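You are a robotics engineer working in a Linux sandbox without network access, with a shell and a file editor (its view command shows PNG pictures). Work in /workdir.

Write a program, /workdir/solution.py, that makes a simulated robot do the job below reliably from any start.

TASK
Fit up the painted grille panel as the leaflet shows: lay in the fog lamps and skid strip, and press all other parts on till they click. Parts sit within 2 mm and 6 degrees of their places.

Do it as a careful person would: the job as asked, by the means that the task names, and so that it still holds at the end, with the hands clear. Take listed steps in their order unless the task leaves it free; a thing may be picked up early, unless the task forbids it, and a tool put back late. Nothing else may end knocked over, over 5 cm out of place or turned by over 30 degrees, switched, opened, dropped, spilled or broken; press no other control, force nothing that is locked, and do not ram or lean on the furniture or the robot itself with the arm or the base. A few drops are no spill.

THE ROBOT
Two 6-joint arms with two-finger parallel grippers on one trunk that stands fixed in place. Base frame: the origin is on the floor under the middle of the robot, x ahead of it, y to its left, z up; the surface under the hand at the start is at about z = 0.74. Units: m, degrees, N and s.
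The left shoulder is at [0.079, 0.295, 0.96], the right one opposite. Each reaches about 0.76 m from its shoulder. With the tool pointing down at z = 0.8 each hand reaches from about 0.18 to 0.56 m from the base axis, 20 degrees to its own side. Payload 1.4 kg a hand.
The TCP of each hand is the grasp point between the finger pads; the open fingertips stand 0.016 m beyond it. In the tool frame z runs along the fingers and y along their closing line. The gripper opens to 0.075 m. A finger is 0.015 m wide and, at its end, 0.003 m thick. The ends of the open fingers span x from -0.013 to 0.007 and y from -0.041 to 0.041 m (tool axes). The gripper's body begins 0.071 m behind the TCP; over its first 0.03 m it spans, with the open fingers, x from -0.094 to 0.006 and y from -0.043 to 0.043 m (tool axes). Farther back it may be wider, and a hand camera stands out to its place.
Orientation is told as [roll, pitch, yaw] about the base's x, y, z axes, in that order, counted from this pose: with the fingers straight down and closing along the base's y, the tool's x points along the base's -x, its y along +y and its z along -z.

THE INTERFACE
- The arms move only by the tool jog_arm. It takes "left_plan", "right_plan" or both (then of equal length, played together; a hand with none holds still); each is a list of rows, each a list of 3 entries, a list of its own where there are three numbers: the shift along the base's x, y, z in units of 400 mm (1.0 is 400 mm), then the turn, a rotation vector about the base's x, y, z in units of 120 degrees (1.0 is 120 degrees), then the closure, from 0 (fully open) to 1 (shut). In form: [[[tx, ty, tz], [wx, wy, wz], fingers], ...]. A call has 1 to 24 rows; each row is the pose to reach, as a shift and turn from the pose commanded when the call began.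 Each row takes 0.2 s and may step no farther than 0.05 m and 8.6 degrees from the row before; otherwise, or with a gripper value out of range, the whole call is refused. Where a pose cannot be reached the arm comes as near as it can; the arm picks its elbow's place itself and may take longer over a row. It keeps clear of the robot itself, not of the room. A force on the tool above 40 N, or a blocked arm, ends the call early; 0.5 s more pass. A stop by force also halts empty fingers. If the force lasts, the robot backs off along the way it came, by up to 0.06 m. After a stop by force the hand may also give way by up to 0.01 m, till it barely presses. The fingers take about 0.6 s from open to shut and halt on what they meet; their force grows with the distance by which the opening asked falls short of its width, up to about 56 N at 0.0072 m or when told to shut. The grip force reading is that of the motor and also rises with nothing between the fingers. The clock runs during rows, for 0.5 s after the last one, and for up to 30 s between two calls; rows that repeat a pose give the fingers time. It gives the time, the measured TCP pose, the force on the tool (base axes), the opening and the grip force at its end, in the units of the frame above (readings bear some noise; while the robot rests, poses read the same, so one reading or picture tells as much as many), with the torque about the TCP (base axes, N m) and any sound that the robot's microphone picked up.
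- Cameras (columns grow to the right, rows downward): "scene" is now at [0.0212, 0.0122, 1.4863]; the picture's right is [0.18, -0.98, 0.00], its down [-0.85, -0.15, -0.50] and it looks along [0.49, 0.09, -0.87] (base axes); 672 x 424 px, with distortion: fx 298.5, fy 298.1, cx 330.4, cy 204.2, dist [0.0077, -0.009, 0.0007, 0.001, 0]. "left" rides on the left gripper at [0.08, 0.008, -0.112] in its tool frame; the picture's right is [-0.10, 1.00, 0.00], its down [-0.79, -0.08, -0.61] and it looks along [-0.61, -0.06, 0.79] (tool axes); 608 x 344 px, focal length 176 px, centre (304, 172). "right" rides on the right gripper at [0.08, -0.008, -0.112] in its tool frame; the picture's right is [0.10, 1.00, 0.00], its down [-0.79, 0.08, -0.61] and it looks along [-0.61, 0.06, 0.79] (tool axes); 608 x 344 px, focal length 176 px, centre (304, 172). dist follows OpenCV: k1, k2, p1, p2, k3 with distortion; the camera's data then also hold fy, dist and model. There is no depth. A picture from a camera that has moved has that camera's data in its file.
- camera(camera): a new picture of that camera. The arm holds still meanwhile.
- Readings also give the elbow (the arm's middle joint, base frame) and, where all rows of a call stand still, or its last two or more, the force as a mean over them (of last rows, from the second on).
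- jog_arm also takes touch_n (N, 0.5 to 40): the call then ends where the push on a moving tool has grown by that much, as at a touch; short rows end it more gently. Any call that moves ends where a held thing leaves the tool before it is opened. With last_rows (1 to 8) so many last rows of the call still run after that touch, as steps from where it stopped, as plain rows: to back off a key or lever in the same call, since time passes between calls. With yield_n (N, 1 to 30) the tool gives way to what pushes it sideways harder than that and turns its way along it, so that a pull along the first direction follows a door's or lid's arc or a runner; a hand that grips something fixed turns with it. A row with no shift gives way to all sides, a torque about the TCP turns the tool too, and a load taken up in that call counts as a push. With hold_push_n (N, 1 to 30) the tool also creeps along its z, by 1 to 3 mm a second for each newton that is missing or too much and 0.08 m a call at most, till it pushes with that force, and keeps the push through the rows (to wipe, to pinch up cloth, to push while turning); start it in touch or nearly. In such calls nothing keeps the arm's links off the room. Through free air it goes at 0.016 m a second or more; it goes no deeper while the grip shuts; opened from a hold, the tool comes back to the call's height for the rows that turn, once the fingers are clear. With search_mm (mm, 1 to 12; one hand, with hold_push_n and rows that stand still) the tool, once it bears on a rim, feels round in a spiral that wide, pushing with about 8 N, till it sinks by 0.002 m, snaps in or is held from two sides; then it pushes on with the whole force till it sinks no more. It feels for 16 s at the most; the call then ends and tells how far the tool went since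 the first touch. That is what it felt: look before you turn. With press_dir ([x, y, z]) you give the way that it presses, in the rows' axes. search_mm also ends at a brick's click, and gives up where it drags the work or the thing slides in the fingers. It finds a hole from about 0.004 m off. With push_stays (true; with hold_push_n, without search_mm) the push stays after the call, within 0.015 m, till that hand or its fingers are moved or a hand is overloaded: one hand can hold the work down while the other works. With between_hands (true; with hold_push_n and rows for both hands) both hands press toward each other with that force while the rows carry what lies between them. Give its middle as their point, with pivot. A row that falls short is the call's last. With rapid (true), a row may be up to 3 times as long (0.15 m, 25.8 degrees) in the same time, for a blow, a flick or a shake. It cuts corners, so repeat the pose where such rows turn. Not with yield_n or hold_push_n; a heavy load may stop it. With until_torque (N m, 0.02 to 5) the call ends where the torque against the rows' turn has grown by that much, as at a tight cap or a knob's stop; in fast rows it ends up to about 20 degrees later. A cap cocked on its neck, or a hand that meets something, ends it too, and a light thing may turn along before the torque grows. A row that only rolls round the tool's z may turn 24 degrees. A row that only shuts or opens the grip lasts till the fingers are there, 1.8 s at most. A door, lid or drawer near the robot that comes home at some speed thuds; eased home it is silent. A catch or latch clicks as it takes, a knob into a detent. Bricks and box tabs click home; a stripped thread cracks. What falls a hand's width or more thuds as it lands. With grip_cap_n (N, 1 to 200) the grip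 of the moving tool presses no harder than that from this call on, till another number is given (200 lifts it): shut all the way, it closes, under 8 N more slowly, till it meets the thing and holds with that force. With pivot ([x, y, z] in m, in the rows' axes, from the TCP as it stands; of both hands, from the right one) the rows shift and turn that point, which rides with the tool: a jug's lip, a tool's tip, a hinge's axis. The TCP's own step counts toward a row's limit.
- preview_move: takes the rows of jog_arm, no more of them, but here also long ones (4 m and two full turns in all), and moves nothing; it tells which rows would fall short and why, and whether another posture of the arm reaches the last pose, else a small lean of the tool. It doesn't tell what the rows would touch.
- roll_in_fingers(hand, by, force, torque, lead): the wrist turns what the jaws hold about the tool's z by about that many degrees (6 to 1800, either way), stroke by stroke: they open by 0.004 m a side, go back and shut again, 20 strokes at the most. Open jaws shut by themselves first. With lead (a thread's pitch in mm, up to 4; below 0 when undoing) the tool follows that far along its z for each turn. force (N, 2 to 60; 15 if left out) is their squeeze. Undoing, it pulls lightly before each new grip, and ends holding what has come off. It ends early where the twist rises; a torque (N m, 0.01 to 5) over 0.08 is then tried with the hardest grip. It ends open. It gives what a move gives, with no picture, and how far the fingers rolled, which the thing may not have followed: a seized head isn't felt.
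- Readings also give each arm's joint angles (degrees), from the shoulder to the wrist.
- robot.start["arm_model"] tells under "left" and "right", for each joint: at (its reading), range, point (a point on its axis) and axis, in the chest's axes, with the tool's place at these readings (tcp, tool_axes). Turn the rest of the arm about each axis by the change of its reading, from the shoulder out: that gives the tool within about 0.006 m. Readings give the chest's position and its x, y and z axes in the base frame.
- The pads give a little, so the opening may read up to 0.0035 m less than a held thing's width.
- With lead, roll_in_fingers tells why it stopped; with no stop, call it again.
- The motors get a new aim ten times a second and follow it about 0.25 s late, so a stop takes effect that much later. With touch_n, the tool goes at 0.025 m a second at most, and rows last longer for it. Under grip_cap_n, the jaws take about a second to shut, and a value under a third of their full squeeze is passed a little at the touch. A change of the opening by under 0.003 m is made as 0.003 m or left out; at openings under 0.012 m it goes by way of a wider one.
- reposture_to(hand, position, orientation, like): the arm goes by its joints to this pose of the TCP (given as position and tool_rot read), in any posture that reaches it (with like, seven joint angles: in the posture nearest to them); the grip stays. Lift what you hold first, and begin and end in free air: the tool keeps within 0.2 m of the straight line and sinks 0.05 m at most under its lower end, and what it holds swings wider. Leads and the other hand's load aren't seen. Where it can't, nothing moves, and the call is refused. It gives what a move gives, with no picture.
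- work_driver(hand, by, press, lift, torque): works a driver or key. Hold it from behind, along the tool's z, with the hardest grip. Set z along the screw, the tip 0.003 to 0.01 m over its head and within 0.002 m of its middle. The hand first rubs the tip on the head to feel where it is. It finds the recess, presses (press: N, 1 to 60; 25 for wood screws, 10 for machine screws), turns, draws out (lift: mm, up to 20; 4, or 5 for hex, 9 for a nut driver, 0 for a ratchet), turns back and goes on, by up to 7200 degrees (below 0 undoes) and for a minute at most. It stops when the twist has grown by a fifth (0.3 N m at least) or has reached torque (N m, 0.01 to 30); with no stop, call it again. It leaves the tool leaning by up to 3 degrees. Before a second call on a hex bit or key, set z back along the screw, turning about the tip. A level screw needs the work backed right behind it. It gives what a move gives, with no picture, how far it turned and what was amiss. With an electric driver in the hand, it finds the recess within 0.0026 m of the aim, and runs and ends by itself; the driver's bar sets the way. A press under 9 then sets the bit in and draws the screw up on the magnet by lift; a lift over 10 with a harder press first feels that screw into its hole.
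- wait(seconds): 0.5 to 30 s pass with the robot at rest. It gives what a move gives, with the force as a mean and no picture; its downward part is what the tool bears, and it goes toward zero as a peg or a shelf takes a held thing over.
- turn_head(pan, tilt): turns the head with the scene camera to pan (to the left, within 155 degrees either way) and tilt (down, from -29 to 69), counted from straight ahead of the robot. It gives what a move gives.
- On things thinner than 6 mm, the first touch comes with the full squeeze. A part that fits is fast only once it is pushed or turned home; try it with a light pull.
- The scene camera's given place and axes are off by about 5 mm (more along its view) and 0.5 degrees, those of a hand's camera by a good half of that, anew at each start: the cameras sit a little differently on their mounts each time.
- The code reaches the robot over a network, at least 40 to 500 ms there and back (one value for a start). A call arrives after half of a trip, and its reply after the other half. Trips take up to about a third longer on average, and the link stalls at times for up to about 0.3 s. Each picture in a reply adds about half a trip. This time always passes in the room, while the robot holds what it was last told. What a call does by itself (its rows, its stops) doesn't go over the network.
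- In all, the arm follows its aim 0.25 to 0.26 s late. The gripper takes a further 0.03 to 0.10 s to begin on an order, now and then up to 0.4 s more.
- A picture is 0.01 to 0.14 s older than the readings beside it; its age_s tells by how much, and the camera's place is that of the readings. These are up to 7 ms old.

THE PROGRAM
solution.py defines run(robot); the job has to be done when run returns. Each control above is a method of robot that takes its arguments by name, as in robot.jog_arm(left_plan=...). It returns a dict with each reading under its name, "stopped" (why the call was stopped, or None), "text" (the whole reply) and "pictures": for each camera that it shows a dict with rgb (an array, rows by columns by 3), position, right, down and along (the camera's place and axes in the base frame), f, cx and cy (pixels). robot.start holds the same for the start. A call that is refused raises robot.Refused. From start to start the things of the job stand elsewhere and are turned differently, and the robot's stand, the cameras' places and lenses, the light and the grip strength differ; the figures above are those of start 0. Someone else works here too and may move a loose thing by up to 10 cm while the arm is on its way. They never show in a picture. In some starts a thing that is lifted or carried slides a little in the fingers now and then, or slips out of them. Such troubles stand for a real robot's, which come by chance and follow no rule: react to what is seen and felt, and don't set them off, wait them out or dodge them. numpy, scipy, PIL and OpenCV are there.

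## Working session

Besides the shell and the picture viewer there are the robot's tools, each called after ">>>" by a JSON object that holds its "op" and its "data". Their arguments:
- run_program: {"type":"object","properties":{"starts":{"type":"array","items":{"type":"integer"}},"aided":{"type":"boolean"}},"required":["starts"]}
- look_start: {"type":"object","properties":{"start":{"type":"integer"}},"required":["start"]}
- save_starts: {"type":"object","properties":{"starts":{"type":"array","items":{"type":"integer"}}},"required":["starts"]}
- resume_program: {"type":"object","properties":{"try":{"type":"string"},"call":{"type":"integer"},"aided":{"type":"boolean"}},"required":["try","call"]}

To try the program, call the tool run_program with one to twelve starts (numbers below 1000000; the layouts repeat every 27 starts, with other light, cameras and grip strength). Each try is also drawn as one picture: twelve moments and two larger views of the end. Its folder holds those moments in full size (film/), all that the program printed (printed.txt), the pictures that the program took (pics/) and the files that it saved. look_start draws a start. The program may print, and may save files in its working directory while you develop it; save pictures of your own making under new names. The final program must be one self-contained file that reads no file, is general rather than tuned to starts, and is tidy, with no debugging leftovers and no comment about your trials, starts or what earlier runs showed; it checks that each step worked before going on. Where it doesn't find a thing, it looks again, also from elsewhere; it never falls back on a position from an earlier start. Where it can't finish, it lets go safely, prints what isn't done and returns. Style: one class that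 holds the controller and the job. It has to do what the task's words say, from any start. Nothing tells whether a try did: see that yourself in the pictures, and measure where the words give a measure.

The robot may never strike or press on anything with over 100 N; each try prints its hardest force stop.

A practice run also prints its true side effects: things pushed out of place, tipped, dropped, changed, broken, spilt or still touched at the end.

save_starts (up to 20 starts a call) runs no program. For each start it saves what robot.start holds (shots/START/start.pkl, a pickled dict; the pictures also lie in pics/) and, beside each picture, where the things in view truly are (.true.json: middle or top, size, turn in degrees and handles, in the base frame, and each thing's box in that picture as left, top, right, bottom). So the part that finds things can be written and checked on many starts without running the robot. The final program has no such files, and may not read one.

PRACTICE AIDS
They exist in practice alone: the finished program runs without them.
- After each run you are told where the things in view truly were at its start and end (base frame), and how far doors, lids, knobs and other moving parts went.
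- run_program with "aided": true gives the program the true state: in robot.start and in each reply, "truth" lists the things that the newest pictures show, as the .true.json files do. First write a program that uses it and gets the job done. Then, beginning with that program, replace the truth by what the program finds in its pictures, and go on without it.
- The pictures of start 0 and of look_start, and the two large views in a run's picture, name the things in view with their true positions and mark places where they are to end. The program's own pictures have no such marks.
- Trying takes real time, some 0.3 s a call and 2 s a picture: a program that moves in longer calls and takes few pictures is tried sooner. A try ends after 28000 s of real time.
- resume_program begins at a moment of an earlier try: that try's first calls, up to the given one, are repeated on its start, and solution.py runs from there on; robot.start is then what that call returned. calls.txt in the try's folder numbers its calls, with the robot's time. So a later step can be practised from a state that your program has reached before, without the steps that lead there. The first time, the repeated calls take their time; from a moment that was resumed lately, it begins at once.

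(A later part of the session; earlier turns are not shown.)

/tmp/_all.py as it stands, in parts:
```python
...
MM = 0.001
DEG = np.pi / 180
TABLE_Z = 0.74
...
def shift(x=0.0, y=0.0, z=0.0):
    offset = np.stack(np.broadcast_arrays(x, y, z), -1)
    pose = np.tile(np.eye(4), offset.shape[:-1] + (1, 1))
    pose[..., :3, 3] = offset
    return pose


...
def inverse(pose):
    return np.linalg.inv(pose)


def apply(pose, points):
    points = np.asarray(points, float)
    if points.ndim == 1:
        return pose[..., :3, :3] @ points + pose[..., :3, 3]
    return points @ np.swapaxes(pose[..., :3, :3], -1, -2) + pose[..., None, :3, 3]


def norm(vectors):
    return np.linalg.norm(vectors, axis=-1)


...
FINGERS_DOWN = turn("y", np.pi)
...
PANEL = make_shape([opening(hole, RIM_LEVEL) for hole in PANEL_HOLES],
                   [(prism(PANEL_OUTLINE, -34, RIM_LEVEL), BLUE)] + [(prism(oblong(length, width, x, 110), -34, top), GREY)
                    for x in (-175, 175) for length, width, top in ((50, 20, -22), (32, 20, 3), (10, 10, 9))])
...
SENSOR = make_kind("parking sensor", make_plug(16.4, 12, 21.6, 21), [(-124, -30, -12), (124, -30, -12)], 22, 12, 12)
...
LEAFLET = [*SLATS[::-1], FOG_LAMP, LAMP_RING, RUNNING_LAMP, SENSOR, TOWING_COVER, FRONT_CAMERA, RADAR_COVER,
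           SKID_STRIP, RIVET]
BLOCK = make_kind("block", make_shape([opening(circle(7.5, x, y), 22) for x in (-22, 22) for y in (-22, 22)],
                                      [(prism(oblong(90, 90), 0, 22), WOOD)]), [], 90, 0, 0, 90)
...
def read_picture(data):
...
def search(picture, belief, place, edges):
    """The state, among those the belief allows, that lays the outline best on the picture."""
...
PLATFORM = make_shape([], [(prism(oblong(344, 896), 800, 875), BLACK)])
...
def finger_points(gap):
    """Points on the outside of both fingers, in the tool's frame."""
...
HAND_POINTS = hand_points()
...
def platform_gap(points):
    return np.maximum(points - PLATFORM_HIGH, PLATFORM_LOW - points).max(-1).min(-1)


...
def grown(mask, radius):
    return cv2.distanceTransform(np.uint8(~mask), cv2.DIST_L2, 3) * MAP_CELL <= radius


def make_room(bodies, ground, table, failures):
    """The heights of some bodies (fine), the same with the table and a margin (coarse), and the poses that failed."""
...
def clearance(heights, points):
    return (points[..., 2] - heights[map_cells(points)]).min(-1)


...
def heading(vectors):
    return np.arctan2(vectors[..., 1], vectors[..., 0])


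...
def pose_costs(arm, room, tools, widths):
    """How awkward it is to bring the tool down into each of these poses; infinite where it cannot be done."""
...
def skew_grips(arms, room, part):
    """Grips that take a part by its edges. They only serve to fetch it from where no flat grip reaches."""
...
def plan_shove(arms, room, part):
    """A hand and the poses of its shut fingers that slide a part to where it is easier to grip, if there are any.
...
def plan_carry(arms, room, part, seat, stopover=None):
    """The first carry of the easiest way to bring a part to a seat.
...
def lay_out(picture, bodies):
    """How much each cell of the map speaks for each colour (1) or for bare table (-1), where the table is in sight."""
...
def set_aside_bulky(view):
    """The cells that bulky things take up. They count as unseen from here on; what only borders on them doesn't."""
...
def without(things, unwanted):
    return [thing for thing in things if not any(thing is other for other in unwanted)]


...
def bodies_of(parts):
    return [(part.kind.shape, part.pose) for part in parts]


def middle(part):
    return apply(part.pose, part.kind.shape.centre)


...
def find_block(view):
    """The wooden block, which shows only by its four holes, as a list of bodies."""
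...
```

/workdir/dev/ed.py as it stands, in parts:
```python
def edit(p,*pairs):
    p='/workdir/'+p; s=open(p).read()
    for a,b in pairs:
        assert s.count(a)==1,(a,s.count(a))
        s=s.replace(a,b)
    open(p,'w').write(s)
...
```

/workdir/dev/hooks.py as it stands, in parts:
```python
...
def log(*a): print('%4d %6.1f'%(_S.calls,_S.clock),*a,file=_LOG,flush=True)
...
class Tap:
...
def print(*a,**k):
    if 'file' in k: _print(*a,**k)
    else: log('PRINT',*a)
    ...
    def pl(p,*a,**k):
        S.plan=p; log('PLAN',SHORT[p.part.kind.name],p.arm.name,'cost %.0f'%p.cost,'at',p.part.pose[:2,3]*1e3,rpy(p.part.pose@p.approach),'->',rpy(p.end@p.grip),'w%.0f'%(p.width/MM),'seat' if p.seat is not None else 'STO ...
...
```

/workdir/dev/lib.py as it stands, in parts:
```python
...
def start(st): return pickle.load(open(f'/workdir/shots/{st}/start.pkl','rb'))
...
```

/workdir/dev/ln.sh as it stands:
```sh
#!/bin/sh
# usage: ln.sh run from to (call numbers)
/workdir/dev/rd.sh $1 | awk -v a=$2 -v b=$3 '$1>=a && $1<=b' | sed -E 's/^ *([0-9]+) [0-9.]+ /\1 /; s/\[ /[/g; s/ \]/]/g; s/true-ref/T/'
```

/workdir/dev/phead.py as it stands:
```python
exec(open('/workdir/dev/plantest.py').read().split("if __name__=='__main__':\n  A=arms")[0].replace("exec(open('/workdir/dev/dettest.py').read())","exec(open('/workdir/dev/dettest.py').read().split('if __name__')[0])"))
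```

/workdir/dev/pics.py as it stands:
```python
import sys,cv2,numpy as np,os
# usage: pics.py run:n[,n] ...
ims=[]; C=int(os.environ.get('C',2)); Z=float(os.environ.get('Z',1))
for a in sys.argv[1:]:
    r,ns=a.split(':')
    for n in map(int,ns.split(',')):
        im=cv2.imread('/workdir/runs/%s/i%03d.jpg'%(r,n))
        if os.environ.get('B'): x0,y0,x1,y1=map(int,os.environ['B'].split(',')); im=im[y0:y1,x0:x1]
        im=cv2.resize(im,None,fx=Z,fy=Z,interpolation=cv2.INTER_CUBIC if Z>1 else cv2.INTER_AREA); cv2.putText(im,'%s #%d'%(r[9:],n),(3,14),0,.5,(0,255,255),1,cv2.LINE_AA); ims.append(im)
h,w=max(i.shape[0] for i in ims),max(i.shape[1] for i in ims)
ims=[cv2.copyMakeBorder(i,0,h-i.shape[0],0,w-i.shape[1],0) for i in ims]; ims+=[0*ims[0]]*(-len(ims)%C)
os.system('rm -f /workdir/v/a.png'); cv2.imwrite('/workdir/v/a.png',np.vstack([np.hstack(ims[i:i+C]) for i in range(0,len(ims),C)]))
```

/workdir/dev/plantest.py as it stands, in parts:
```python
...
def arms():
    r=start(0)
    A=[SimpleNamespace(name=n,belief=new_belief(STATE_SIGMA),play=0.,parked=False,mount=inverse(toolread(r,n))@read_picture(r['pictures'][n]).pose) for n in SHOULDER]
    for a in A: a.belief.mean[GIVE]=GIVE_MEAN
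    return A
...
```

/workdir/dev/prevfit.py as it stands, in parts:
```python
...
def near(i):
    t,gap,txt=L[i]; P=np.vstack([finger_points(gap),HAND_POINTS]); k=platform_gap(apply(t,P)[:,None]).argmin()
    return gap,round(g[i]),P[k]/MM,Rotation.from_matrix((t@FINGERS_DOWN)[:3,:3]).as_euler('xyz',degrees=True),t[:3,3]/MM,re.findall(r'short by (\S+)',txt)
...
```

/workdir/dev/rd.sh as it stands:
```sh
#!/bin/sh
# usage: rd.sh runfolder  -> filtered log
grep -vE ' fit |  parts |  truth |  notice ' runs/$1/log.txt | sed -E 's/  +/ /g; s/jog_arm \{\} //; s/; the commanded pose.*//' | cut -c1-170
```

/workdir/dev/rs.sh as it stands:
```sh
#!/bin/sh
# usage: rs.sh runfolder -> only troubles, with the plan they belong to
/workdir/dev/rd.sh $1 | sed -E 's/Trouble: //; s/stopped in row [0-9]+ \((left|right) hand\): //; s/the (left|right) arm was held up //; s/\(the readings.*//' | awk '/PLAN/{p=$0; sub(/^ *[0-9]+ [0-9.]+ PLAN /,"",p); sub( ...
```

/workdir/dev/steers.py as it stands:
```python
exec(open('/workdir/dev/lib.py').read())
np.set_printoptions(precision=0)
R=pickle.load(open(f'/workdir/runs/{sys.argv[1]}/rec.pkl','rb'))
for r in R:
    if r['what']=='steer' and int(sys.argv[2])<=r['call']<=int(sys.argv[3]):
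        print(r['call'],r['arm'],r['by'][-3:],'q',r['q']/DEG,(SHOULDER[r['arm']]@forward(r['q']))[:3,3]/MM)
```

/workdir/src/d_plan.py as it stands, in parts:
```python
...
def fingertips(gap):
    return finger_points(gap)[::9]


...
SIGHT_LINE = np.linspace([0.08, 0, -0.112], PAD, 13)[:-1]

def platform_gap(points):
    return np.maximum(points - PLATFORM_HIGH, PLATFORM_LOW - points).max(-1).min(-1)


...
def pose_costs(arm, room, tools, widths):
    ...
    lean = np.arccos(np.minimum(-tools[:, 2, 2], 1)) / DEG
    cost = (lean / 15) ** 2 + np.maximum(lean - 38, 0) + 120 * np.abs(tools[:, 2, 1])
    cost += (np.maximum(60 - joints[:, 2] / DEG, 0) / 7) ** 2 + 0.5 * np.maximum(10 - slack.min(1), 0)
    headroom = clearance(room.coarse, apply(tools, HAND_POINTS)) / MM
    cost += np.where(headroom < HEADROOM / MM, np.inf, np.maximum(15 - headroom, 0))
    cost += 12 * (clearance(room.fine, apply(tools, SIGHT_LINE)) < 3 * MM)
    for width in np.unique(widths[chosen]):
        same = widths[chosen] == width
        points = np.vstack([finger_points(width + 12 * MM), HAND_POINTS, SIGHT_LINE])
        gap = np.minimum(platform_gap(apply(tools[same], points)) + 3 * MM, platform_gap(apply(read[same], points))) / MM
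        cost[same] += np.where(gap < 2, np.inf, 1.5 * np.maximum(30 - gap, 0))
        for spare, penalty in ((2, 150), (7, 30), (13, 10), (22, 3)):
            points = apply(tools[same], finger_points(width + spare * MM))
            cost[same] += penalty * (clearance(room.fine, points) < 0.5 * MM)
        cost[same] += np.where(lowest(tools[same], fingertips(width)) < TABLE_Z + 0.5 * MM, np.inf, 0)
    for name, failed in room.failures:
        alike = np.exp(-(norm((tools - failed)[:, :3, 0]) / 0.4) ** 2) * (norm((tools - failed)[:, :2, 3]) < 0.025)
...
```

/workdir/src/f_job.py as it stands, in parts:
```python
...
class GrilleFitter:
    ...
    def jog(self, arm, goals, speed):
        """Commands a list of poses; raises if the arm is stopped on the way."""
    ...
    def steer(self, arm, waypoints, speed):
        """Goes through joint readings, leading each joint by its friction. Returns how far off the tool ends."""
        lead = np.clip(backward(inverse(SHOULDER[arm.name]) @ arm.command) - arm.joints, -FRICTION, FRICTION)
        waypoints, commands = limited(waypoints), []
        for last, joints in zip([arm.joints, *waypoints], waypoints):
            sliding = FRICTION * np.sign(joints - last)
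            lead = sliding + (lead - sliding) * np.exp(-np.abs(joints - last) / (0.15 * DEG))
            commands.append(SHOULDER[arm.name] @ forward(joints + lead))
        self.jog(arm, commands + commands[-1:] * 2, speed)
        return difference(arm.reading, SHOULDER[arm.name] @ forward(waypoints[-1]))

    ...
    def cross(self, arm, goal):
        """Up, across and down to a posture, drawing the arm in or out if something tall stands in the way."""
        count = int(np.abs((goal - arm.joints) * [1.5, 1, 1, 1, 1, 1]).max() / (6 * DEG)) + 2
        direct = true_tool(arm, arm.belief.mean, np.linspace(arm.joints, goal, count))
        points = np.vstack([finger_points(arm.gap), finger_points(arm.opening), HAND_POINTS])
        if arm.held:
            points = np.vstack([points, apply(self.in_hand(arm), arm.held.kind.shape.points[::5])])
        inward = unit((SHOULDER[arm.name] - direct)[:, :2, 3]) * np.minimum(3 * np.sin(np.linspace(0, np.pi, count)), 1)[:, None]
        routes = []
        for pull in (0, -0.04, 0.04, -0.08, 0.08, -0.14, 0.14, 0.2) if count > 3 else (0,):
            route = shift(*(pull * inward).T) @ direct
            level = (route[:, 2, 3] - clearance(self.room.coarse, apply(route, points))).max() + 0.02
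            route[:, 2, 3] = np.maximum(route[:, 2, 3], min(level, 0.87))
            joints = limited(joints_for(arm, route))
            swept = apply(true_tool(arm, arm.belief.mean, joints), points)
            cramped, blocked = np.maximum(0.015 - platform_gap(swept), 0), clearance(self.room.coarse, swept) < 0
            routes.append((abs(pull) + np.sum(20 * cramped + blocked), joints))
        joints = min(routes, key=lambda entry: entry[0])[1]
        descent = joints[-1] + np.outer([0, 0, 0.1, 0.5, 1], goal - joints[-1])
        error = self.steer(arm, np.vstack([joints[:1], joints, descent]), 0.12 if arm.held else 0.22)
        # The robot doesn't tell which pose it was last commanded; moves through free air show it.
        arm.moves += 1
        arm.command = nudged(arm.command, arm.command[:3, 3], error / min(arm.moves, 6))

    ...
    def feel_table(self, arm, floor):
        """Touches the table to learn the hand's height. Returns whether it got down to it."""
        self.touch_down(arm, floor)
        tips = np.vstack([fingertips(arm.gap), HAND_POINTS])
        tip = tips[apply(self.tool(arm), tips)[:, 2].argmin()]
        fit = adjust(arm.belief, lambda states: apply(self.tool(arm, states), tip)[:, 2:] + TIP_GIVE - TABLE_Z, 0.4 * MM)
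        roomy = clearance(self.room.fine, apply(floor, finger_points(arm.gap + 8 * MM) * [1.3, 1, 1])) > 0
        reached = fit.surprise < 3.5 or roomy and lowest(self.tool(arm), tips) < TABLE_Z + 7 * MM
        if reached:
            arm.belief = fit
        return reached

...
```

```bash
cd /workdir && cat > dev/state.py <<'E'
exec(open('/workdir/dev/phead.py').read())
KN={k.name:k for k in LEAFLET}
def recpic(run,R,n):
    r=next(r for r in R if r['what']=='pic' and r['n']==n)
    return read_picture(dict(r['data'],rgb=cv2.imread(f'/workdir/runs/{run}/i{n:03d}.jpg')[...,::-1]))
def state(run,n):
    """planner state at notice n of a run"""
    R=pickle.load(open(f'/workdir/runs/{run}/rec.pkl','rb')); N=[r for r in R if r['what']=='notice']
    pic=recpic(run,R,N[0]['n']); pic.pose=N[0]['pose']; v=lay_out(pic,[(PANEL,N[0]['panel']),(PLATFORM,shift())]); bulky=set_aside_bulky(v)
    r=[r for r in N if r['n']<=n][-1]; parts=[SimpleNamespace(kind=KN[k],pose=p,fitted=f,tilt=t) for k,p,f,t in r['parts']]
    s=SimpleNamespace(R=R,panel=r['panel'],parts=parts,blocks=find_block(v),ground=np.float32((TABLE_Z+.25)*bulky),table=~grown(~v.table,.02),arms=arms())
    s.room=lambda q=None:make_room([(PANEL,s.panel)]+s.blocks+bodies_of(without(parts,[q])),s.ground,s.table,[])
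    s.near=lambda x,y:min([p for p in parts if not p.fitted],key=lambda p:norm(p.pose[:2,3]-[x,y]))
    return s
def rpy(T): return Rotation.from_matrix((T@FINGERS_DOWN)[:3,:3]).as_euler('xyz',degrees=True).round().astype(int)
def tell(pl): print('cost %.0f'%pl.cost,pl.arm.name,rpy(pl.part.pose@pl.approach),'->',rpy(pl.end@pl.grip),'w%.0f'%(pl.width/MM),'seat' if pl.seat is not None else pl.end[:2,3])
E
cat > /tmp/t.py <<'E'
exec(open('/workdir/dev/state.py').read())
s=state('023_start178',194); q=s.near(.168,-.33); room=s.room(q)
print(middle(q),heading(q.pose[:,2])/DEG,apply(s.blocks[0][1],BLOCK.shape.solids[-1])[::2,:2].T)
G,W,X=skew_grips(s.arms,room,q)
for g,w,x in zip(G,W,X):
    T=q.pose@g; P=np.vstack([finger_points(w+.012),HAND_POINTS])
    print(rpy(T),w,'extra %.0f'%x,[round(float(min(999,pose_costs(a,room,T[None],w)[0]))) for a in s.arms],'gap',np.array([platform_gap(apply(shift(z=z)@T,P))/MM for z in (0,.02,.04)]).round(),'head %.0f'%(clearance(room.coarse,apply(T,HAND_POINTS))/MM),np.array([clearance(room.fine,apply(T,finger_points(w+k*MM)))>0 for k in (2,7,13)])*1)
E
OMP_NUM_THREADS=1 timeout 500 python3 /tmp/t.py; dev/ln.sh 023_start178 792 848 | cut -c1-170 | grep -v "notice\|^[0-9]* #" | head -24
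```

```text
[ 0.17 -0.34  0.75] -71.84707619172859 [[ 0.21  0.2   0.29  0.3 ]
 [-0.28 -0.37 -0.38 -0.29]]
[-26  13 -77] 0.018 extra 66 [999, 139] gap [ 2. -0. -5.] head 29 [1 0 0]
[-29   7 -76] 0.018 extra 86 [999, 144] gap [ 3.  1. -5.] head 35 [1 0 0]
[-31   2 -76] 0.019 extra 112 [999, 148] gap [ 4.  1. -5.] head 38 [1 0 0]
[-31  -4 -85] 0.022 extra 138 [999, 149] gap [ 3. -0. -6.] head 41 [1 0 0]
[-19  21 -59] 0.022 extra 63 [999, 275] gap [ 2. -1. -6.] head 21 [0 0 0]
[-19  21 -60] 0.021 extra 64 [999, 275] gap [ 2. -1. -6.] head 22 [0 0 0]
[-19  22 -58] 0.022 extra 66 [999, 274] gap [ 2. -1. -6.] head 21 [0 0 0]
[-17  23 -54] 0.023 extra 73 [999, 270] gap [ 3. -1. -6.] head 21 [0 0 0]
[-18  21 -56] 0.022 extra 70 [999, 273] gap [ 2. -1. -6.] head 22 [0 0 0]
[-20  21 -62] 0.021 extra 67 [999, 278] gap [ 2. -1. -6.] head 22 [0 0 0]
792 PLAN rivet right cost 159 at [210.8 -278.7] [-4 17 -37] -> [-4 17 76] w20 STOP [262.7 -119.1] #182 
796 sight #183 [-5.4 -0.4 24.2 0.7 -0.3 -1.5] 
799 felt 0.7 True
800 sight #184 [-7.3 -0.3 -6.9 -0.9 -2. -0.4] 
803 picked #184 gap 16.0 grip [-1.5 0. 1.8 0. -0.3 0.] 
812 PLAN rivet right cost 14 at [259.1 -119.4] [0 -39 111] -> [0 36 145] w16 seat #186 
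815 sight #187 [17.1 -0.1 20.2 0.6 0.3 0.5] 
817 felt 0.0 True
818 sight #188 [-0.5 -0.8 -2.6 -0. 0. 0.1] 
822 picked #189 gap 15.0 grip [0.8 -0. 0.4 -0. 0.1 -0.] 
831 inserted rivet
841 F [0.2, -0.8, 17.3] w 0.0 heard: snap
842 press rivet right L0/-0 [10, 17, 3] ok
846 PLAN rivet right cost 244 at [168.3 -330.7] [27 -10 92] -> [-3 -15 93] w20 STOP [262.7 -119.1] #194 
848 F [1.2, -0.1, 0.5] w 0.0259 right hand out of reach, approached as far as the arm can: row 16 (row 16: the arm would meet the robot's body; short by 0.006 m a
```

```bash
cd /workdir && cat > /tmp/e.py <<'E'
exec(open('/workdir/dev/ed.py').read())
edit('src/f_job.py',
("""        self.jog(arm, commands + commands[-1:] * 2, speed)
""","""        commands = np.array(commands + commands[-1:] * 2)
        self.jog(arm, shift(x=np.maximum(4 * MM - platform_gap(apply(commands, whole_hand(arm.gap))), 0)) @ commands, speed)
"""),
("points = np.vstack([finger_points(arm.gap), finger_points(arm.opening), HAND_POINTS])","points = whole_hand(arm.gap)"),
("tips = np.vstack([fingertips(arm.gap), HAND_POINTS])","tips = whole_hand(arm.gap)"),
("np.vstack([fingertips(arm.gap), HAND_POINTS])","whole_hand(arm.gap)"))
edit('src/d_plan.py',
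("def platform_gap(",'''def whole_hand(gap):
    return np.vstack([finger_points(gap), HAND_POINTS])


def platform_gap('''),
("np.vstack([finger_points(width + 12 * MM), HAND_POINTS, SIGHT_LINE])","np.vstack([whole_hand(width + 8 * MM), SIGHT_LINE])"))
E
python3 /tmp/e.py; dev/rs.sh 023_start174;  dev/rd.sh 023_start174 | grep -E "PLAN|picked|truth|felt|parts" | sed -E 's/ (fog|ring|run|sens|radar|cam|tow|strip|rivet)[/0-9]*\([^)]*\)[twp][0-9.]*//g; s/^ *([0-9]+) [0-9.]+ /\1 /; s/\[ /[/g; s/true-ref/T/' | cut -c1-190 | head -34
```

```text
 208 506.5 the long chrome slat isn't where it was seen. <sight #48> s3 left cost 7 at [262.5 72. ] [ 0 0 -86] -> [ 0 0 -85] w12 seat #47
 283 664.4 the long chrome slat doesn't go in. <at #68> s3 left cost 21 at [262.5 72. ] [ 0 -28 -85] -> [ 0 -28 -85] w12 seat #49
 301 699.5 the fingers missed the long chrome slat. <sight #72> s3 left cost 23 at [261. 72.] [ 0 24 -86] -> [ 0 24 -85] w12 seat #70
 376 858.5 the long chrome slat doesn't go in. <at #92> s3 left cost 51 at [259.5 70.5] [ 0 -36 -86] -> [ 0 -36 -85] w12 seat #73
 396 897.1 the fingers missed the long chrome slat. <sight #95> s3 left cost 53 at [262.5 67.5] [ 0 24 -86] -> [ 0 24 -85] w12 seat #94
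 493 1098.2 the long chrome slat doesn't go in. <at #119> s3 left cost 1 at [448.5 498. ] [ 0 0 -18] -> [ 0 0 -85] w12 seat #100
 501 1115.3 Not done: long chrome slat, short chrome slat, shortest chrome slat, fog lamp, fog lamp, lamp ring, lamp ring, running lamp, running lamp, parking senso <at #120> 
 503 1120.3 END fitted 1 clicks 1 fails 9 real 975 cpu 77
48 PLAN rivet right cost 99 at [492.7 -175.6] [-1 6 -105] -> [-1 6 -65] w29 STOP [432.1 -200.5] #16 
54 felt -0.2 True
58 picked #18 gap 27.6 grip [0.6 0. -0.4 -0. 0.1 0. ] 
81 PLAN s1 left cost 52 at [294. 142.5] [0 0 -79] -> [0 0 -35] w12 STOP [490.7 409.8] #23 T [-3. 4.5 0. ] yaw -78 tilt 0
88 felt -0.3 True
92 picked #25 gap 10.9 grip [-0.1 0. 0.5 0. 0.1 0. ] T [-2.3 3.1 -0. ] yaw -78 tilt 0
103 PLAN rivet right cost 133 at [208.6 -250.5] [16 6 85] -> [1 5 85] w16 STOP [364. -216.3] #27 
109 felt -0.1 True
115 picked #29 gap 14.6 grip [0.6 0. -0.2 -0. -0.1 0. ] 
126 PLAN s4 left cost 162 at [196.5 274.5] [-14 13 -86] -> [-14 13 -87] w11 STOP [266.6 72.9] #31 T [-2.5 2.5 0. ] yaw -83 tilt 0
131 felt 0.0 True
136 picked #33 gap 11.5 grip [1.2 0. 0.5 -0. 0.2 -0. ] T [-4.3 0.4 0.2] yaw -83 tilt 0
144 PLAN s4 left cost 1 at [265.5 69. ] [0 0 -84] -> [0 0 -85] w12 seat #35 T [-2.5 3. 0. ] yaw -83 tilt 0
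149 felt -0.4 True
154 picked #38 gap 10.9 grip [0.5 0.1 1.6 0. -0.8 0.4] T [-1.3 3.5 0.9] yaw -83 tilt 0
180 PLAN s3 right cost 203 at [181.5 16.5] [21 -8 87] -> [21 -8 103] w12 STOP [257.6 66.1] #43 T [-1.5 3.5 0. ] yaw -89 tilt 0
186 felt -0.1 True
194 picked #45 gap 11.2 grip [2. 0. 0.4 0. 0.2 0. ] T [-0.2 2.3 -0.9] yaw -89 tilt 0
205 PLAN s3 left cost 7 at [262.5 72. ] [0 0 -86] -> [0 0 -85] w12 seat #47 T [-0.5 2. -1. ] yaw -84 tilt 90
212 PLAN s3 left cost 21 at [262.5 72. ] [0 -28 -85] -> [0 -28 -85] w12 seat #49 T [-0.5 2. -1. ] yaw -84 tilt 90
217 felt -0.3 True
223 picked #52 gap 12.7 grip [1. -0.7 0.2 0.1 0.7 0.1] T [-1.2 0.8 0.2] yaw -85 tilt 90
293 PLAN s3 left cost 23 at [261. 72.] [0 24 -86] -> [0 24 -85] w12 seat #70 T [0. 2. -1.] yaw -85 tilt 90
298 felt 1.9 True
305 PLAN s3 left cost 51 at [259.5 70.5] [0 -36 -86] -> [0 -36 -85] w12 seat #73 T [-0.5 2.5 -1. ] yaw -85 tilt 90
311 felt -0.6 True
316 picked #76 gap 12.7 grip [0.1 -0.7 0.5 0.2 0.5 0.2] T [-1.1 -2.3 -0.5] yaw -85 tilt 90
386 PLAN s3 left cost 53 at [262.5 67.5] [0 24 -86] -> [0 24 -85] w12 seat #94 T [0.5 1.5 -1. ] yaw -85 tilt 90
392 felt 3.0 False
400 PLAN s3 left cost 61 at [261. 67.5] [0 -32 -86] -> [0 -32 -17] w12 STOP [444.6 500. ] #96 T [0. 1.5 -1. ] yaw -85 tilt 90
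406 felt -0.7 True
411 picked #98 gap 12.7 grip [-0.3 0. -0.1 0. -0. 0. ] T [-4.2 0.6 -1. ] yaw -85 tilt 90
421 PLAN s3 left cost 1 at [448.5 498. ] [0 0 -18] -> [0 0 -85] w12 seat #100 T [-6.5 4. -1. ] yaw -17 tilt 90
426 felt -1.4 True
```

```bash
cd /workdir && for s in 184 171 188 183 180; do echo == $s; dev/rs.sh 023_start$s | grep -v "front camera. <sight.* 42 \|LOOKROUND" | cut -c1-190; done
```

```text
== 184
 221 588.7 the long chrome slat didn't click. <press s3> s3 right cost 47 at [372. 298.5] [ 0 -36 89] -> [-15 -35 100] w12 seat #39
 232 610.9 the long chrome slat didn't click. <press s3> 
 484 1527.8 END fitted 1 clicks 1 fails 9 real 1025 cpu 190
== 171
 260 660.0 the short chrome slat doesn't go in. <at #61> s2 right cost 38 at [ 372. -117.] [ 0 36 90] -> [ 10 36 -85] w12 seat #42
 414 1027.7 the shortest chrome slat doesn't go in. <at #97> s1 left cost 24 at [445.5 108. ] [ 0 24 88] -> [-9 24 86] w12 seat #79
 600 1447.3 the fingers missed the lamp ring. <sight #136> ring left cost 546 at [768. 375.] [ 32 -51 -45] -> [ 32 -51 -113] w61 STOP [416.1 61.3] #134
1170 2738.3 (the force on the tool passed its limit at 40 N  <sight #256> rivet right cost 105 at [456. -36.] [ 1 -35 0] -> [ -1 -6 -35] w29 STOP [405.2 -52.2] #254 
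1247 2925.7 END fitted 17 clicks 14 fails 7 real 2402 cpu 133
== 188
 67 195.3 the fingers missed the parking sensor. <sight #17> sens left cost 255 at [639. 1.5] [ 0 -40 -30] -> [ 0 -40 -132] w22 STOP [375.4 -24.4] #16
 86 244.4 the fingers missed the parking sensor. <sight #19> sens left cost 275 at [639. 1.5] [ 0 -40 -5] -> [ 0 -40 -38] w22 STOP [500.9 203.8] #18
 128 331.9 the fingers don't get round the parking sensor. <sight #23> sens right cost 276 at [640.5 -1.5] [ 0 -44 32] -> [ 0 -44 -45] w22 STOP [358.7 -16.3] #20
 160 404.9 the fingers don't get round the parking sensor. <sight #27> sens left cost 278 at [639. 0.] [ 0 -40 -58] -> [ 0 -40 -103] w22 STOP [512.4 201. ] #24
 205 493.1 the fingers don't get round the parking sensor. <sight #31> sens right cost 299 at [640.5 -1.5] [ 0 -44 15] -> [ 0 -44 78] w22 STOP [377.3 -16.9] #28
 955 1989.3 (the force on the tool passed its limit at 40 N  <sight #183> cam right cost 70 at [ 294.2 -111. ] [ 0 42 -91] -> [ 0 -48 -3] w26 seat #182
1012 2096.1 Not done: front camera, radar cover, skid strip, push rivet, push rivet, push rivet, push rivet <sight #195> 
1015 2103.9 END fitted 13 clicks 11 fails 11 real 1525 cpu 170
== 183
 735 1429.4 Not done: front camera, radar cover, skid strip, push rivet, push rivet, push rivet, push rivet <sight #160> 
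 737 1434.5 END fitted 13 clicks 11 fails 6 real 1021 cpu 71
== 180
 145 329.5 the short chrome slat isn't where it was seen. <sight #38> s2 right cost 178 at [180. 13.5] [ 14 -37 92] -> [ 14 -37 105] w11 STOP [278.6 -92.4] #37
 158 376.8 the short chrome slat isn't where it was seen. <sight #40> s2 right cost 178 at [181.5 7.5] [ 15 -29 92] -> [ 15 -29 88] w11 STOP [257.2 -78.9] #39
 188 451.6 the short chrome slat isn't where it was seen. <sight #46> s2 left cost 2 at [573. 216.] [ 0 4 89] -> [ 0 4 -85] w12 seat #45
 687 1428.0 (the force on the tool passed its limit at 40 N  <sight #153> cam right cost 109 at [ 244.5 -280.5] [ 0 -2 -90] -> [ 0 -2 68] w26 STOP [ 296.5 -536.8] #152
 727 1503.9 the fingers don't get round the front camera. <sight #161> cam right cost 12 at [ 474.1 -255.6] [ 0 37 -91] -> [ 0 -36 5] w26 seat #158
 959 1967.5 the push rivet doesn't go in. <at #215> rivet left cost 26 at [307.9 -29.6] [ 0 -27 -76] -> [ 0 48 110] w16 seat #196 
1014 2080.9 (the force on the tool passed its limit at 40 N  <sight #226> rivet right cost 57 at [ 293.9 -271.5] [ 0 39 -96] -> [ 0 -36 50] w16 seat #225 
1183 2400.3 END fitted 20 clicks 17 fails 11 real 1939 cpu 124
```

```bash
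cd /workdir && dev/ln.sh 023_start180 678 690 | cut -c1-230; dev/ln.sh 023_start180 1008 1015 | cut -c1-200; dev/ln.sh 023_start171 1160 1171 | cut -c1-200; python3 dev/steers.py 023_start180 682 689; C=3 Z=.75 python3 dev/pics.py 023_start180:153,226 023_start171:256
```

```text
682 PLAN cam right cost 109 at [244.5 -280.5] [0 -2 -90] -> [0 -2 68] w26 STOP [296.5 -536.8] #152 T [1.5 3. 0.] yaw 173 tilt 90
685 sight #153 [0.9 0.4 26. 0.1 -0. 6.2] T [2.2 3.3 0.] yaw 173 tilt 90
687 F [-0.7, -1.5, 2.6] w 0.042 stopped in row 6 (right hand): the force on the tool passed its limit at 40 N (the readings are from after the stop)
687 PRINT Trouble: the right arm was held up (stopped in row 6 (right hand): the force on the tool passed its limit at 40 N (the readings are from after the stop)
1008 PLAN rivet right cost 57 at [293.9 -271.5] [0 39 -96] -> [0 -36 50] w16 seat #225 
1012 sight #226 [-22.2 2. 22.2 1.6 -0. -2.1] 
1014 F [0.1, -0.3, 0.6] w 0.0221 stopped in row 7 (right hand): the force on the tool passed its limit at 40 N (the readings are from after the stop)
1014 PRINT Trouble: the right arm was held up (stopped in row 7 (right hand): the force on the tool passed its limit at 40 N (the readings are from after the stop)
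1165 sight #255 [27.6 -1.5 30.6 9.6 -0.4 13.7] 
1167 felt -0.6 True
1168 sight #256 [-1.4 -0.4 -1. 0.1 -0.2 -0.1] 
1170 F [-1.0, 0.4, -0.5] w 0.002 stopped in row 1 (right hand): the force on the tool passed its limit at 40 N (the readings are from after the stop)
1170 PRINT Trouble: the right arm was held up (stopped in row 1 (right hand): the force on the tool passed its limit at 40 N (the readings are from after the stop)
684 right ['pick', 'travel', 'cross'] q [  0.   1. 153.  26.  -2. -92.] [ 249. -263.  788.]
686 right ['straddle', 'settle', 'go'] q [ -0.   2. 154.  24.  -2. -98.] [ 248. -264.  781.]
689 right ['let_go', 'rise', 'go'] q [ -0.  -1. 154.  28.  -2. -98.] [ 244. -263.  791.]
```

View /workdir/v/a.png

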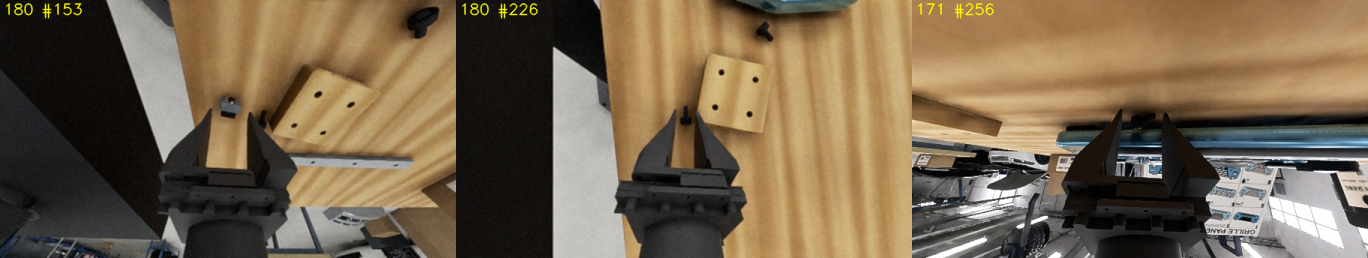

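```bash
cd /workdir && f() { dev/rd.sh $1 | sed -E 's/^ *([0-9]+) [0-9.]+ /\1 /; s/\[ /[/g; s/true-ref/T/'; }; f 023_start171 | grep -E "ring" | sed -E 's/ (fog|s[1-4]|run|sens|radar|cam|tow|strip|rivet)[/0-9]*\([^)]*\)[twp][-0-9.]*//g' | cut -c1-150 | head -16; f 023_start171 | grep PLAN | head -4 | cut -c1-150; dev/ln.sh 023_start184 190 250 | cut -c1-150 | grep -v "notice\|parts\|truth"
```

```text
70 PLAN ring left cost 31 at [525. 324.] [0 0 -99] -> [0 0 54] w57 STOP [510.8 302.4] #20 T [0. -7. 0.2] yaw 167 tilt 0
468 SURVEY #107 {'ring': -1, 'run': -1, 'sens': -1, 'radar': -1, 'rivet': -3} extra 0 block 1
552 PLAN ring left cost 4 at [508.5 303. ] [0 16 80] -> [0 16 105] w57 seat #126 T [1.5 -6. 0.2] yaw -40 tilt 0
573 inserted ring
584 press ring left L24/0 [13, 17, 3] ok
587 PLAN ring left cost 546 at [768. 375.] [32 -51 -45] -> [32 -51 -113] w61 STOP [416.1 61.3] #134 T [-2. -9. 0.2] yaw 173 tilt 0
600 PRINT Trouble: the fingers missed the lamp ring.
605 PLAN ring left cost inf at [772.5 397.5] [0 -60 11] -> [0 -60 -90] w57 seat #137 T [2.5 -6.5 0.2] yaw 174 tilt 0
623 PLAN ring left cost 94 at [729. 403.5] [0 -48 7] -> [0 -48 44] w57 STOP [415.7 9.8] #139 T [2. -6.5 0.2] yaw 174 tilt 0
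647 PLAN ring right cost 2 at [417. 10.5] [0 12 134] -> [0 12 -105] w57 seat #143 T [-1. -5.5 0.2] yaw -149 tilt 0
669 inserted ring
680 press ring right L21/-0 [10, 18, 5] ok
45 PLAN radar right cost 238 at [760.5 -217.5] [-7 -49 19] -> [-7 -49 55] w32 STOP [594.4 -480.9] #16 T [-0.5 -6.5 -0.5] yaw -7 tilt 0
70 PLAN ring left cost 31 at [525. 324.] [0 0 -99] -> [0 0 54] w57 STOP [510.8 302.4] #20 T [0. -7. 0.2] yaw 167 tilt 0
93 PLAN s4 right cost 67 at [385.5 145.5] [0 -28 87] -> [-27 -25 102] w12 seat #24 T [-0.5 -6.5 0. ] yaw 87 tilt 0
135 PLAN s3 right cost 54 at [417. -115.5] [0 -32 92] -> [-19 -31 99] w12 seat #32 T [-1. -6.5 0. ] yaw -88 tilt 0
195 picked #42 gap 10.9 grip [0.4 0.1 1.6 0.1 -0.3 -0.2] T [-1.8 -2.4 0.7] yaw 88 tilt 0
198 #43 at [5.6 0.1 19.7 1.2 0.5 0.3] Fz -0 T [-6.9 6.4 22.] yaw 91 tilt 12
200 #44 at [-0.5 -3.2 12. 0.1 0. -0.2] Fz -0 T [-1.9 0.4 15.] yaw 91 tilt 12
204 #45 at [-2.9 4.1 2.8 1. 0.8 0.1] Fz 4 T [-6.9 -2.6 5.] yaw 91 tilt 11
205 inserted s3
220 press s3 right L30/-0 [12, 18, 22, 23, 8] NOCLICK
221 PRINT Trouble: the long chrome slat didn't click.
231 press s3 right L33/-0 [9, 17, 20, 3] NOCLICK
232 PRINT Trouble: the long chrome slat didn't click.
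239 TAKEBACK gap 0.0
245 SURVEY #49 {'s3': -1, 's2': -1, 's1': -1, 'fog': -2, 'run': -1, 'rivet': -2} extra 0 block 1
245 LOOKROUND long chrome slat
```

```bash
cd /workdir && cat > dev/lastat.py <<'E'
import re,glob,sys,collections,numpy as np
np.set_printoptions(precision=1,suppress=True,linewidth=200)
S=collections.defaultdict(list)
for f in sorted(sum((glob.glob(f'/workdir/runs/{r}_*/log.txt') for r in sys.argv[1:]),[])):
    for l in open(f):
        if 'PLAN' in l: n=-2
        m=re.search(r' at \[(.*?)\] Fz',l)
        if m: at=np.array(m[1].split(),float); n+=1
        m=re.search(r'inserted (\w+)',l)
        if m: S[m[1]].append([*at[:3],n,int(re.search(r'start(\d+)',f)[1])])
for k,v in S.items():
    v=np.array(v); print(k,len(v),'x',np.percentile(v[:,0],[0,10,90,100]),'y',np.percentile(v[:,1],[0,10,90,100]),'z',np.percentile(v[:,2],[0,10,90,100]),'dips',np.bincount(v[:,3].astype(int))[1:])
print(np.sort(np.abs(np.vstack([S[k] for k in ('s1','s2','s3','s4')])[:,1]))[-8:])
E
python3 dev/lastat.py 023; Z=1.6 B=120,20,490,200 python3 dev/pics.py 023_start184:44,45,46,47
```

```text
s4 12 x [-5.8 -3.   1.1  1.2] y [-1.1 -1.1  0.6  0.9] z [-1.5 -1.4  0.6  1.7] dips [9 1 1 1]
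s3 11 x [-2.9 -2.4  0.9  1.5] y [-0.8 -0.7  0.7  4.1] z [-1.1 -0.8  1.3  2.8] dips [10  0  1]
s2 10 x [-1.4 -1.1  1.4  1.4] y [-0.7 -0.4  0.4  0.7] z [-0.2 -0.2  1.5  3.3] dips [8 1 0 0 0 0 0 0 1]
s1 10 x [-1.4 -0.5  1.   1.5] y [-0.4 -0.4  0.1  0.1] z [-0.4 -0.   1.8  2. ] dips [10]
fog 20 x [0.3 0.9 3.4 4.5] y [-0.8 -0.6  0.4  0.6] z [-0.3 -0.1  6.5  7.2] dips [17  2  0  0  1]
ring 20 x [0.  0.  0.8 1.4] y [-0.7 -0.6  0.4  0.6] z [-2.1 -0.9  0.8  1.6] dips [20]
run 20 x [-0.6 -0.4  0.4  2.1] y [-0.9 -0.7  0.5  0.9] z [-0.3 -0.   1.5  1.6] dips [19  1]
sens 20 x [-1.  -0.2  2.1  2.5] y [-0.9 -0.5  0.4  0.5] z [-0.6 -0.4  4.4  5.2] dips [19  1]
tow 10 x [-1.  -0.9  0.7  1.7] y [-0.6 -0.4  0.2  0.5] z [-0.6  0.1  1.2  1.2] dips [10]
cam 7 x [-0.6 -0.3  0.2  0.3] y [-2.9 -2.4 -0.1  0.3] z [1.6 1.7 2.6 2.9] dips [5 1 0 1]
radar 6 x [-0.2 -0.2  0.8  1. ] y [-1.6 -1.6  0.7  0.8] z [0.7 0.8 1.9 2.4] dips [6]
strip 6 x [-2.6 -2.   1.   2.8] y [-1.  -0.3  1.4  1.6] z [0.  0.5 2.5 3. ] dips [0 0 4 0 0 0 2]
rivet 20 x [-0.7 -0.3  0.7  1.1] y [-1.4 -0.8  0.6  0.8] z [4.1 4.5 9.3 9.5] dips [20]
[0.7 0.8 0.9 0.9 1.  1.1 1.1 4.1]
```

View /workdir/v/a.png

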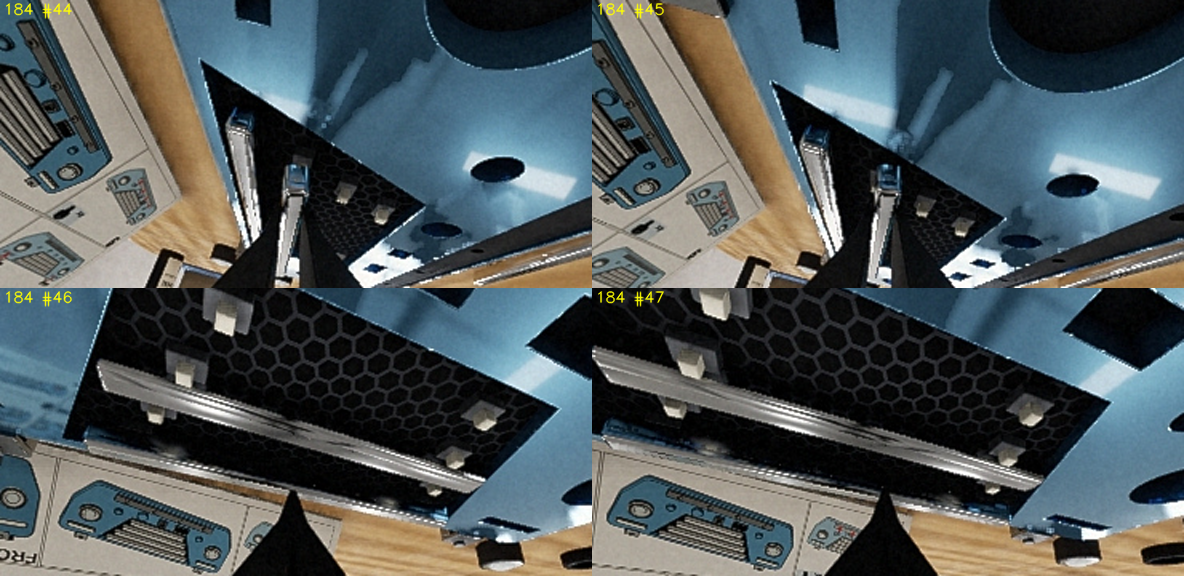

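```bash
cd /workdir && for d in runs/01[4-9]_* runs/02[0-3]_*; do [ -f $d/log.txt ] && grep -v "fit " $d/log.txt | awk -v d=$(basename $d) '/PLAN/{k=$4} /picked/{t=$2; c=$1} /left the tool/{match($0,/row [0-9]+/); printf "%s %s +%.1fs +%dcalls %s; ", substr(d,1,3) substr(d,10),k,$2-t,$1-c,substr($0,RSTART,RLENGTH)}'; done; echo; cat runs/01[4-9]_*/log.txt runs/02[0-3]_*/log.txt | grep -c picked
```

```text
01416 cam +6.4s +2calls row 3; 01416 cam +6.4s +2calls row 3; 01422 s3 +12.6s +7calls row 3; 01422 s3 +12.6s +7calls row 3; 01711 strip +3.1s +1calls row 13; 01711 strip +3.1s +1calls row 13; 01724 s4 +1.5s +1calls row 5; 01724 s4 +1.5s +1calls row 5; 01725 s3 +1.5s +1calls row 5; 01725 s3 +1.5s +1calls row 5; 01725 strip +3.0s +1calls row 10; 01725 strip +3.0s +1calls row 10; 01822 s4 +24.6s +12calls row 8; 01822 s4 +24.6s +12calls row 8; 02063 radar +2.1s +1calls row 5; 02063 radar +2.1s +1calls row 5; 02063 fog +2.2s +1calls row 5; 02063 fog +2.2s +1calls row 5; 02076 s4 +2.7s +1calls row 11; 02076 s4 +2.7s +1calls row 11; 02078 fog +1.4s +1calls row 4; 02078 fog +1.4s +1calls row 4; 02168 s2 +2.4s +1calls row 8; 02168 s2 +2.4s +1calls row 8; 02284 fog +147.9s +59calls row 4; 02284 fog +147.9s +59calls row 4; 02284 fog +0.0s +0calls row 4; 
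1249
```

```bash
cd /workdir && cat > /tmp/t.py <<'E'
exec(open('/workdir/dev/state.py').read())
s=state('023_start188',16); q=s.near(.639,0); room=s.room(q)
print(middle(q),apply(inverse(s.panel),middle(q))/MM)
G,W,X=skew_grips(s.arms,room,q)
for g,w,x in list(zip(G,W,X))[:5]:
    T=q.pose@g
    print(rpy(T),w,'extra %.0f'%x,[round(float(min(999,pose_costs(a,room,T[None],w)[0]))) for a in s.arms],'head %.0f'%(clearance(room.coarse,apply(T,HAND_POINTS))/MM),np.array([clearance(room.fine,apply(T,finger_points(w+k*MM)))/MM for k in (2,7,13)]).round())
tell(plan_carry(s.arms,room,q,s.panel@SENSOR.seats[0],True)); r=plan_shove(s.arms,room,q); print(r and (rpy(r[1][0]),r[1][:,:3,3]/MM))
E
OMP_NUM_THREADS=1 timeout 500 python3 /tmp/t.py; dev/ln.sh 023_start188 50 240 | grep "PLAN\|felt\|picked" | cut -c1-140 | head -20;  python3 dev/pics.py 023_start188:16,17
```

```text
[0.64 0.   0.75] [-86.52 118.4  -23.5 ]
[  0 -41 -29] 0.021 extra 40 [222, 999] head 15 [-12. -17. -17.]
[  0 -40 -29] 0.021 extra 40 [222, 999] head 17 [-11. -16. -16.]
[  0 -42  27] 0.021 extra 40 [999, 223] head 14 [-16. -16. -16.]
[  1 -42 -28] 0.021 extra 40 [223, 999] head 13 [-12. -12. -17.]
[  1 -41  24] 0.021 extra 40 [999, 224] head 15 [-11. -16. -16.]
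cost 263 left [  0 -40 -30] -> [   0  -40 -122] w22 [0.37 0.  ]
None
51 PLAN sens left cost 255 at [639. 1.5] [0 -40 -30] -> [0 -40 -132] w22 STOP [375.4 -24.4] #16 T [-6. 0.5 -0.5] yaw -70 tilt 0
61 felt 15.0 False
72 PLAN sens left cost 275 at [639. 1.5] [0 -40 -5] -> [0 -40 -38] w22 STOP [500.9 203.8] #18 T [-6. 0.5 -0.5] yaw -70 tilt 0
80 felt 10.5 False
91 PLAN sens right cost 276 at [640.5 -1.5] [0 -44 32] -> [0 -44 -45] w22 STOP [358.7 -16.3] #20 T [-7.5 1.5 -0.5] yaw -70 tilt 0
135 PLAN sens left cost 278 at [639. 0.] [0 -40 -58] -> [0 -40 -103] w22 STOP [512.4 201.] #24 T [-6. -0. -0.5] yaw -70 tilt 0
144 felt 30.0 False
151 felt 29.9 False
159 felt 29.9 False
164 PLAN sens right cost 299 at [640.5 -1.5] [0 -44 15] -> [0 -44 78] w22 STOP [377.3 -16.9] #28 T [-7.5 1.5 -0.5] yaw -70 tilt 0
210 PLAN sens left cost 309 at [639. -1.5] [0 -40 0] -> [0 -40 21] w22 STOP [376.9 -11.8] #32 T [-6. 1.5 -0.5] yaw -70 tilt 0
222 felt 10.4 False
229 picked #33 gap 19.4 grip [2.4 0. -0.7 0. 2.1 0.] T [-6. 1.2 -0.5] yaw -70 tilt 0
```

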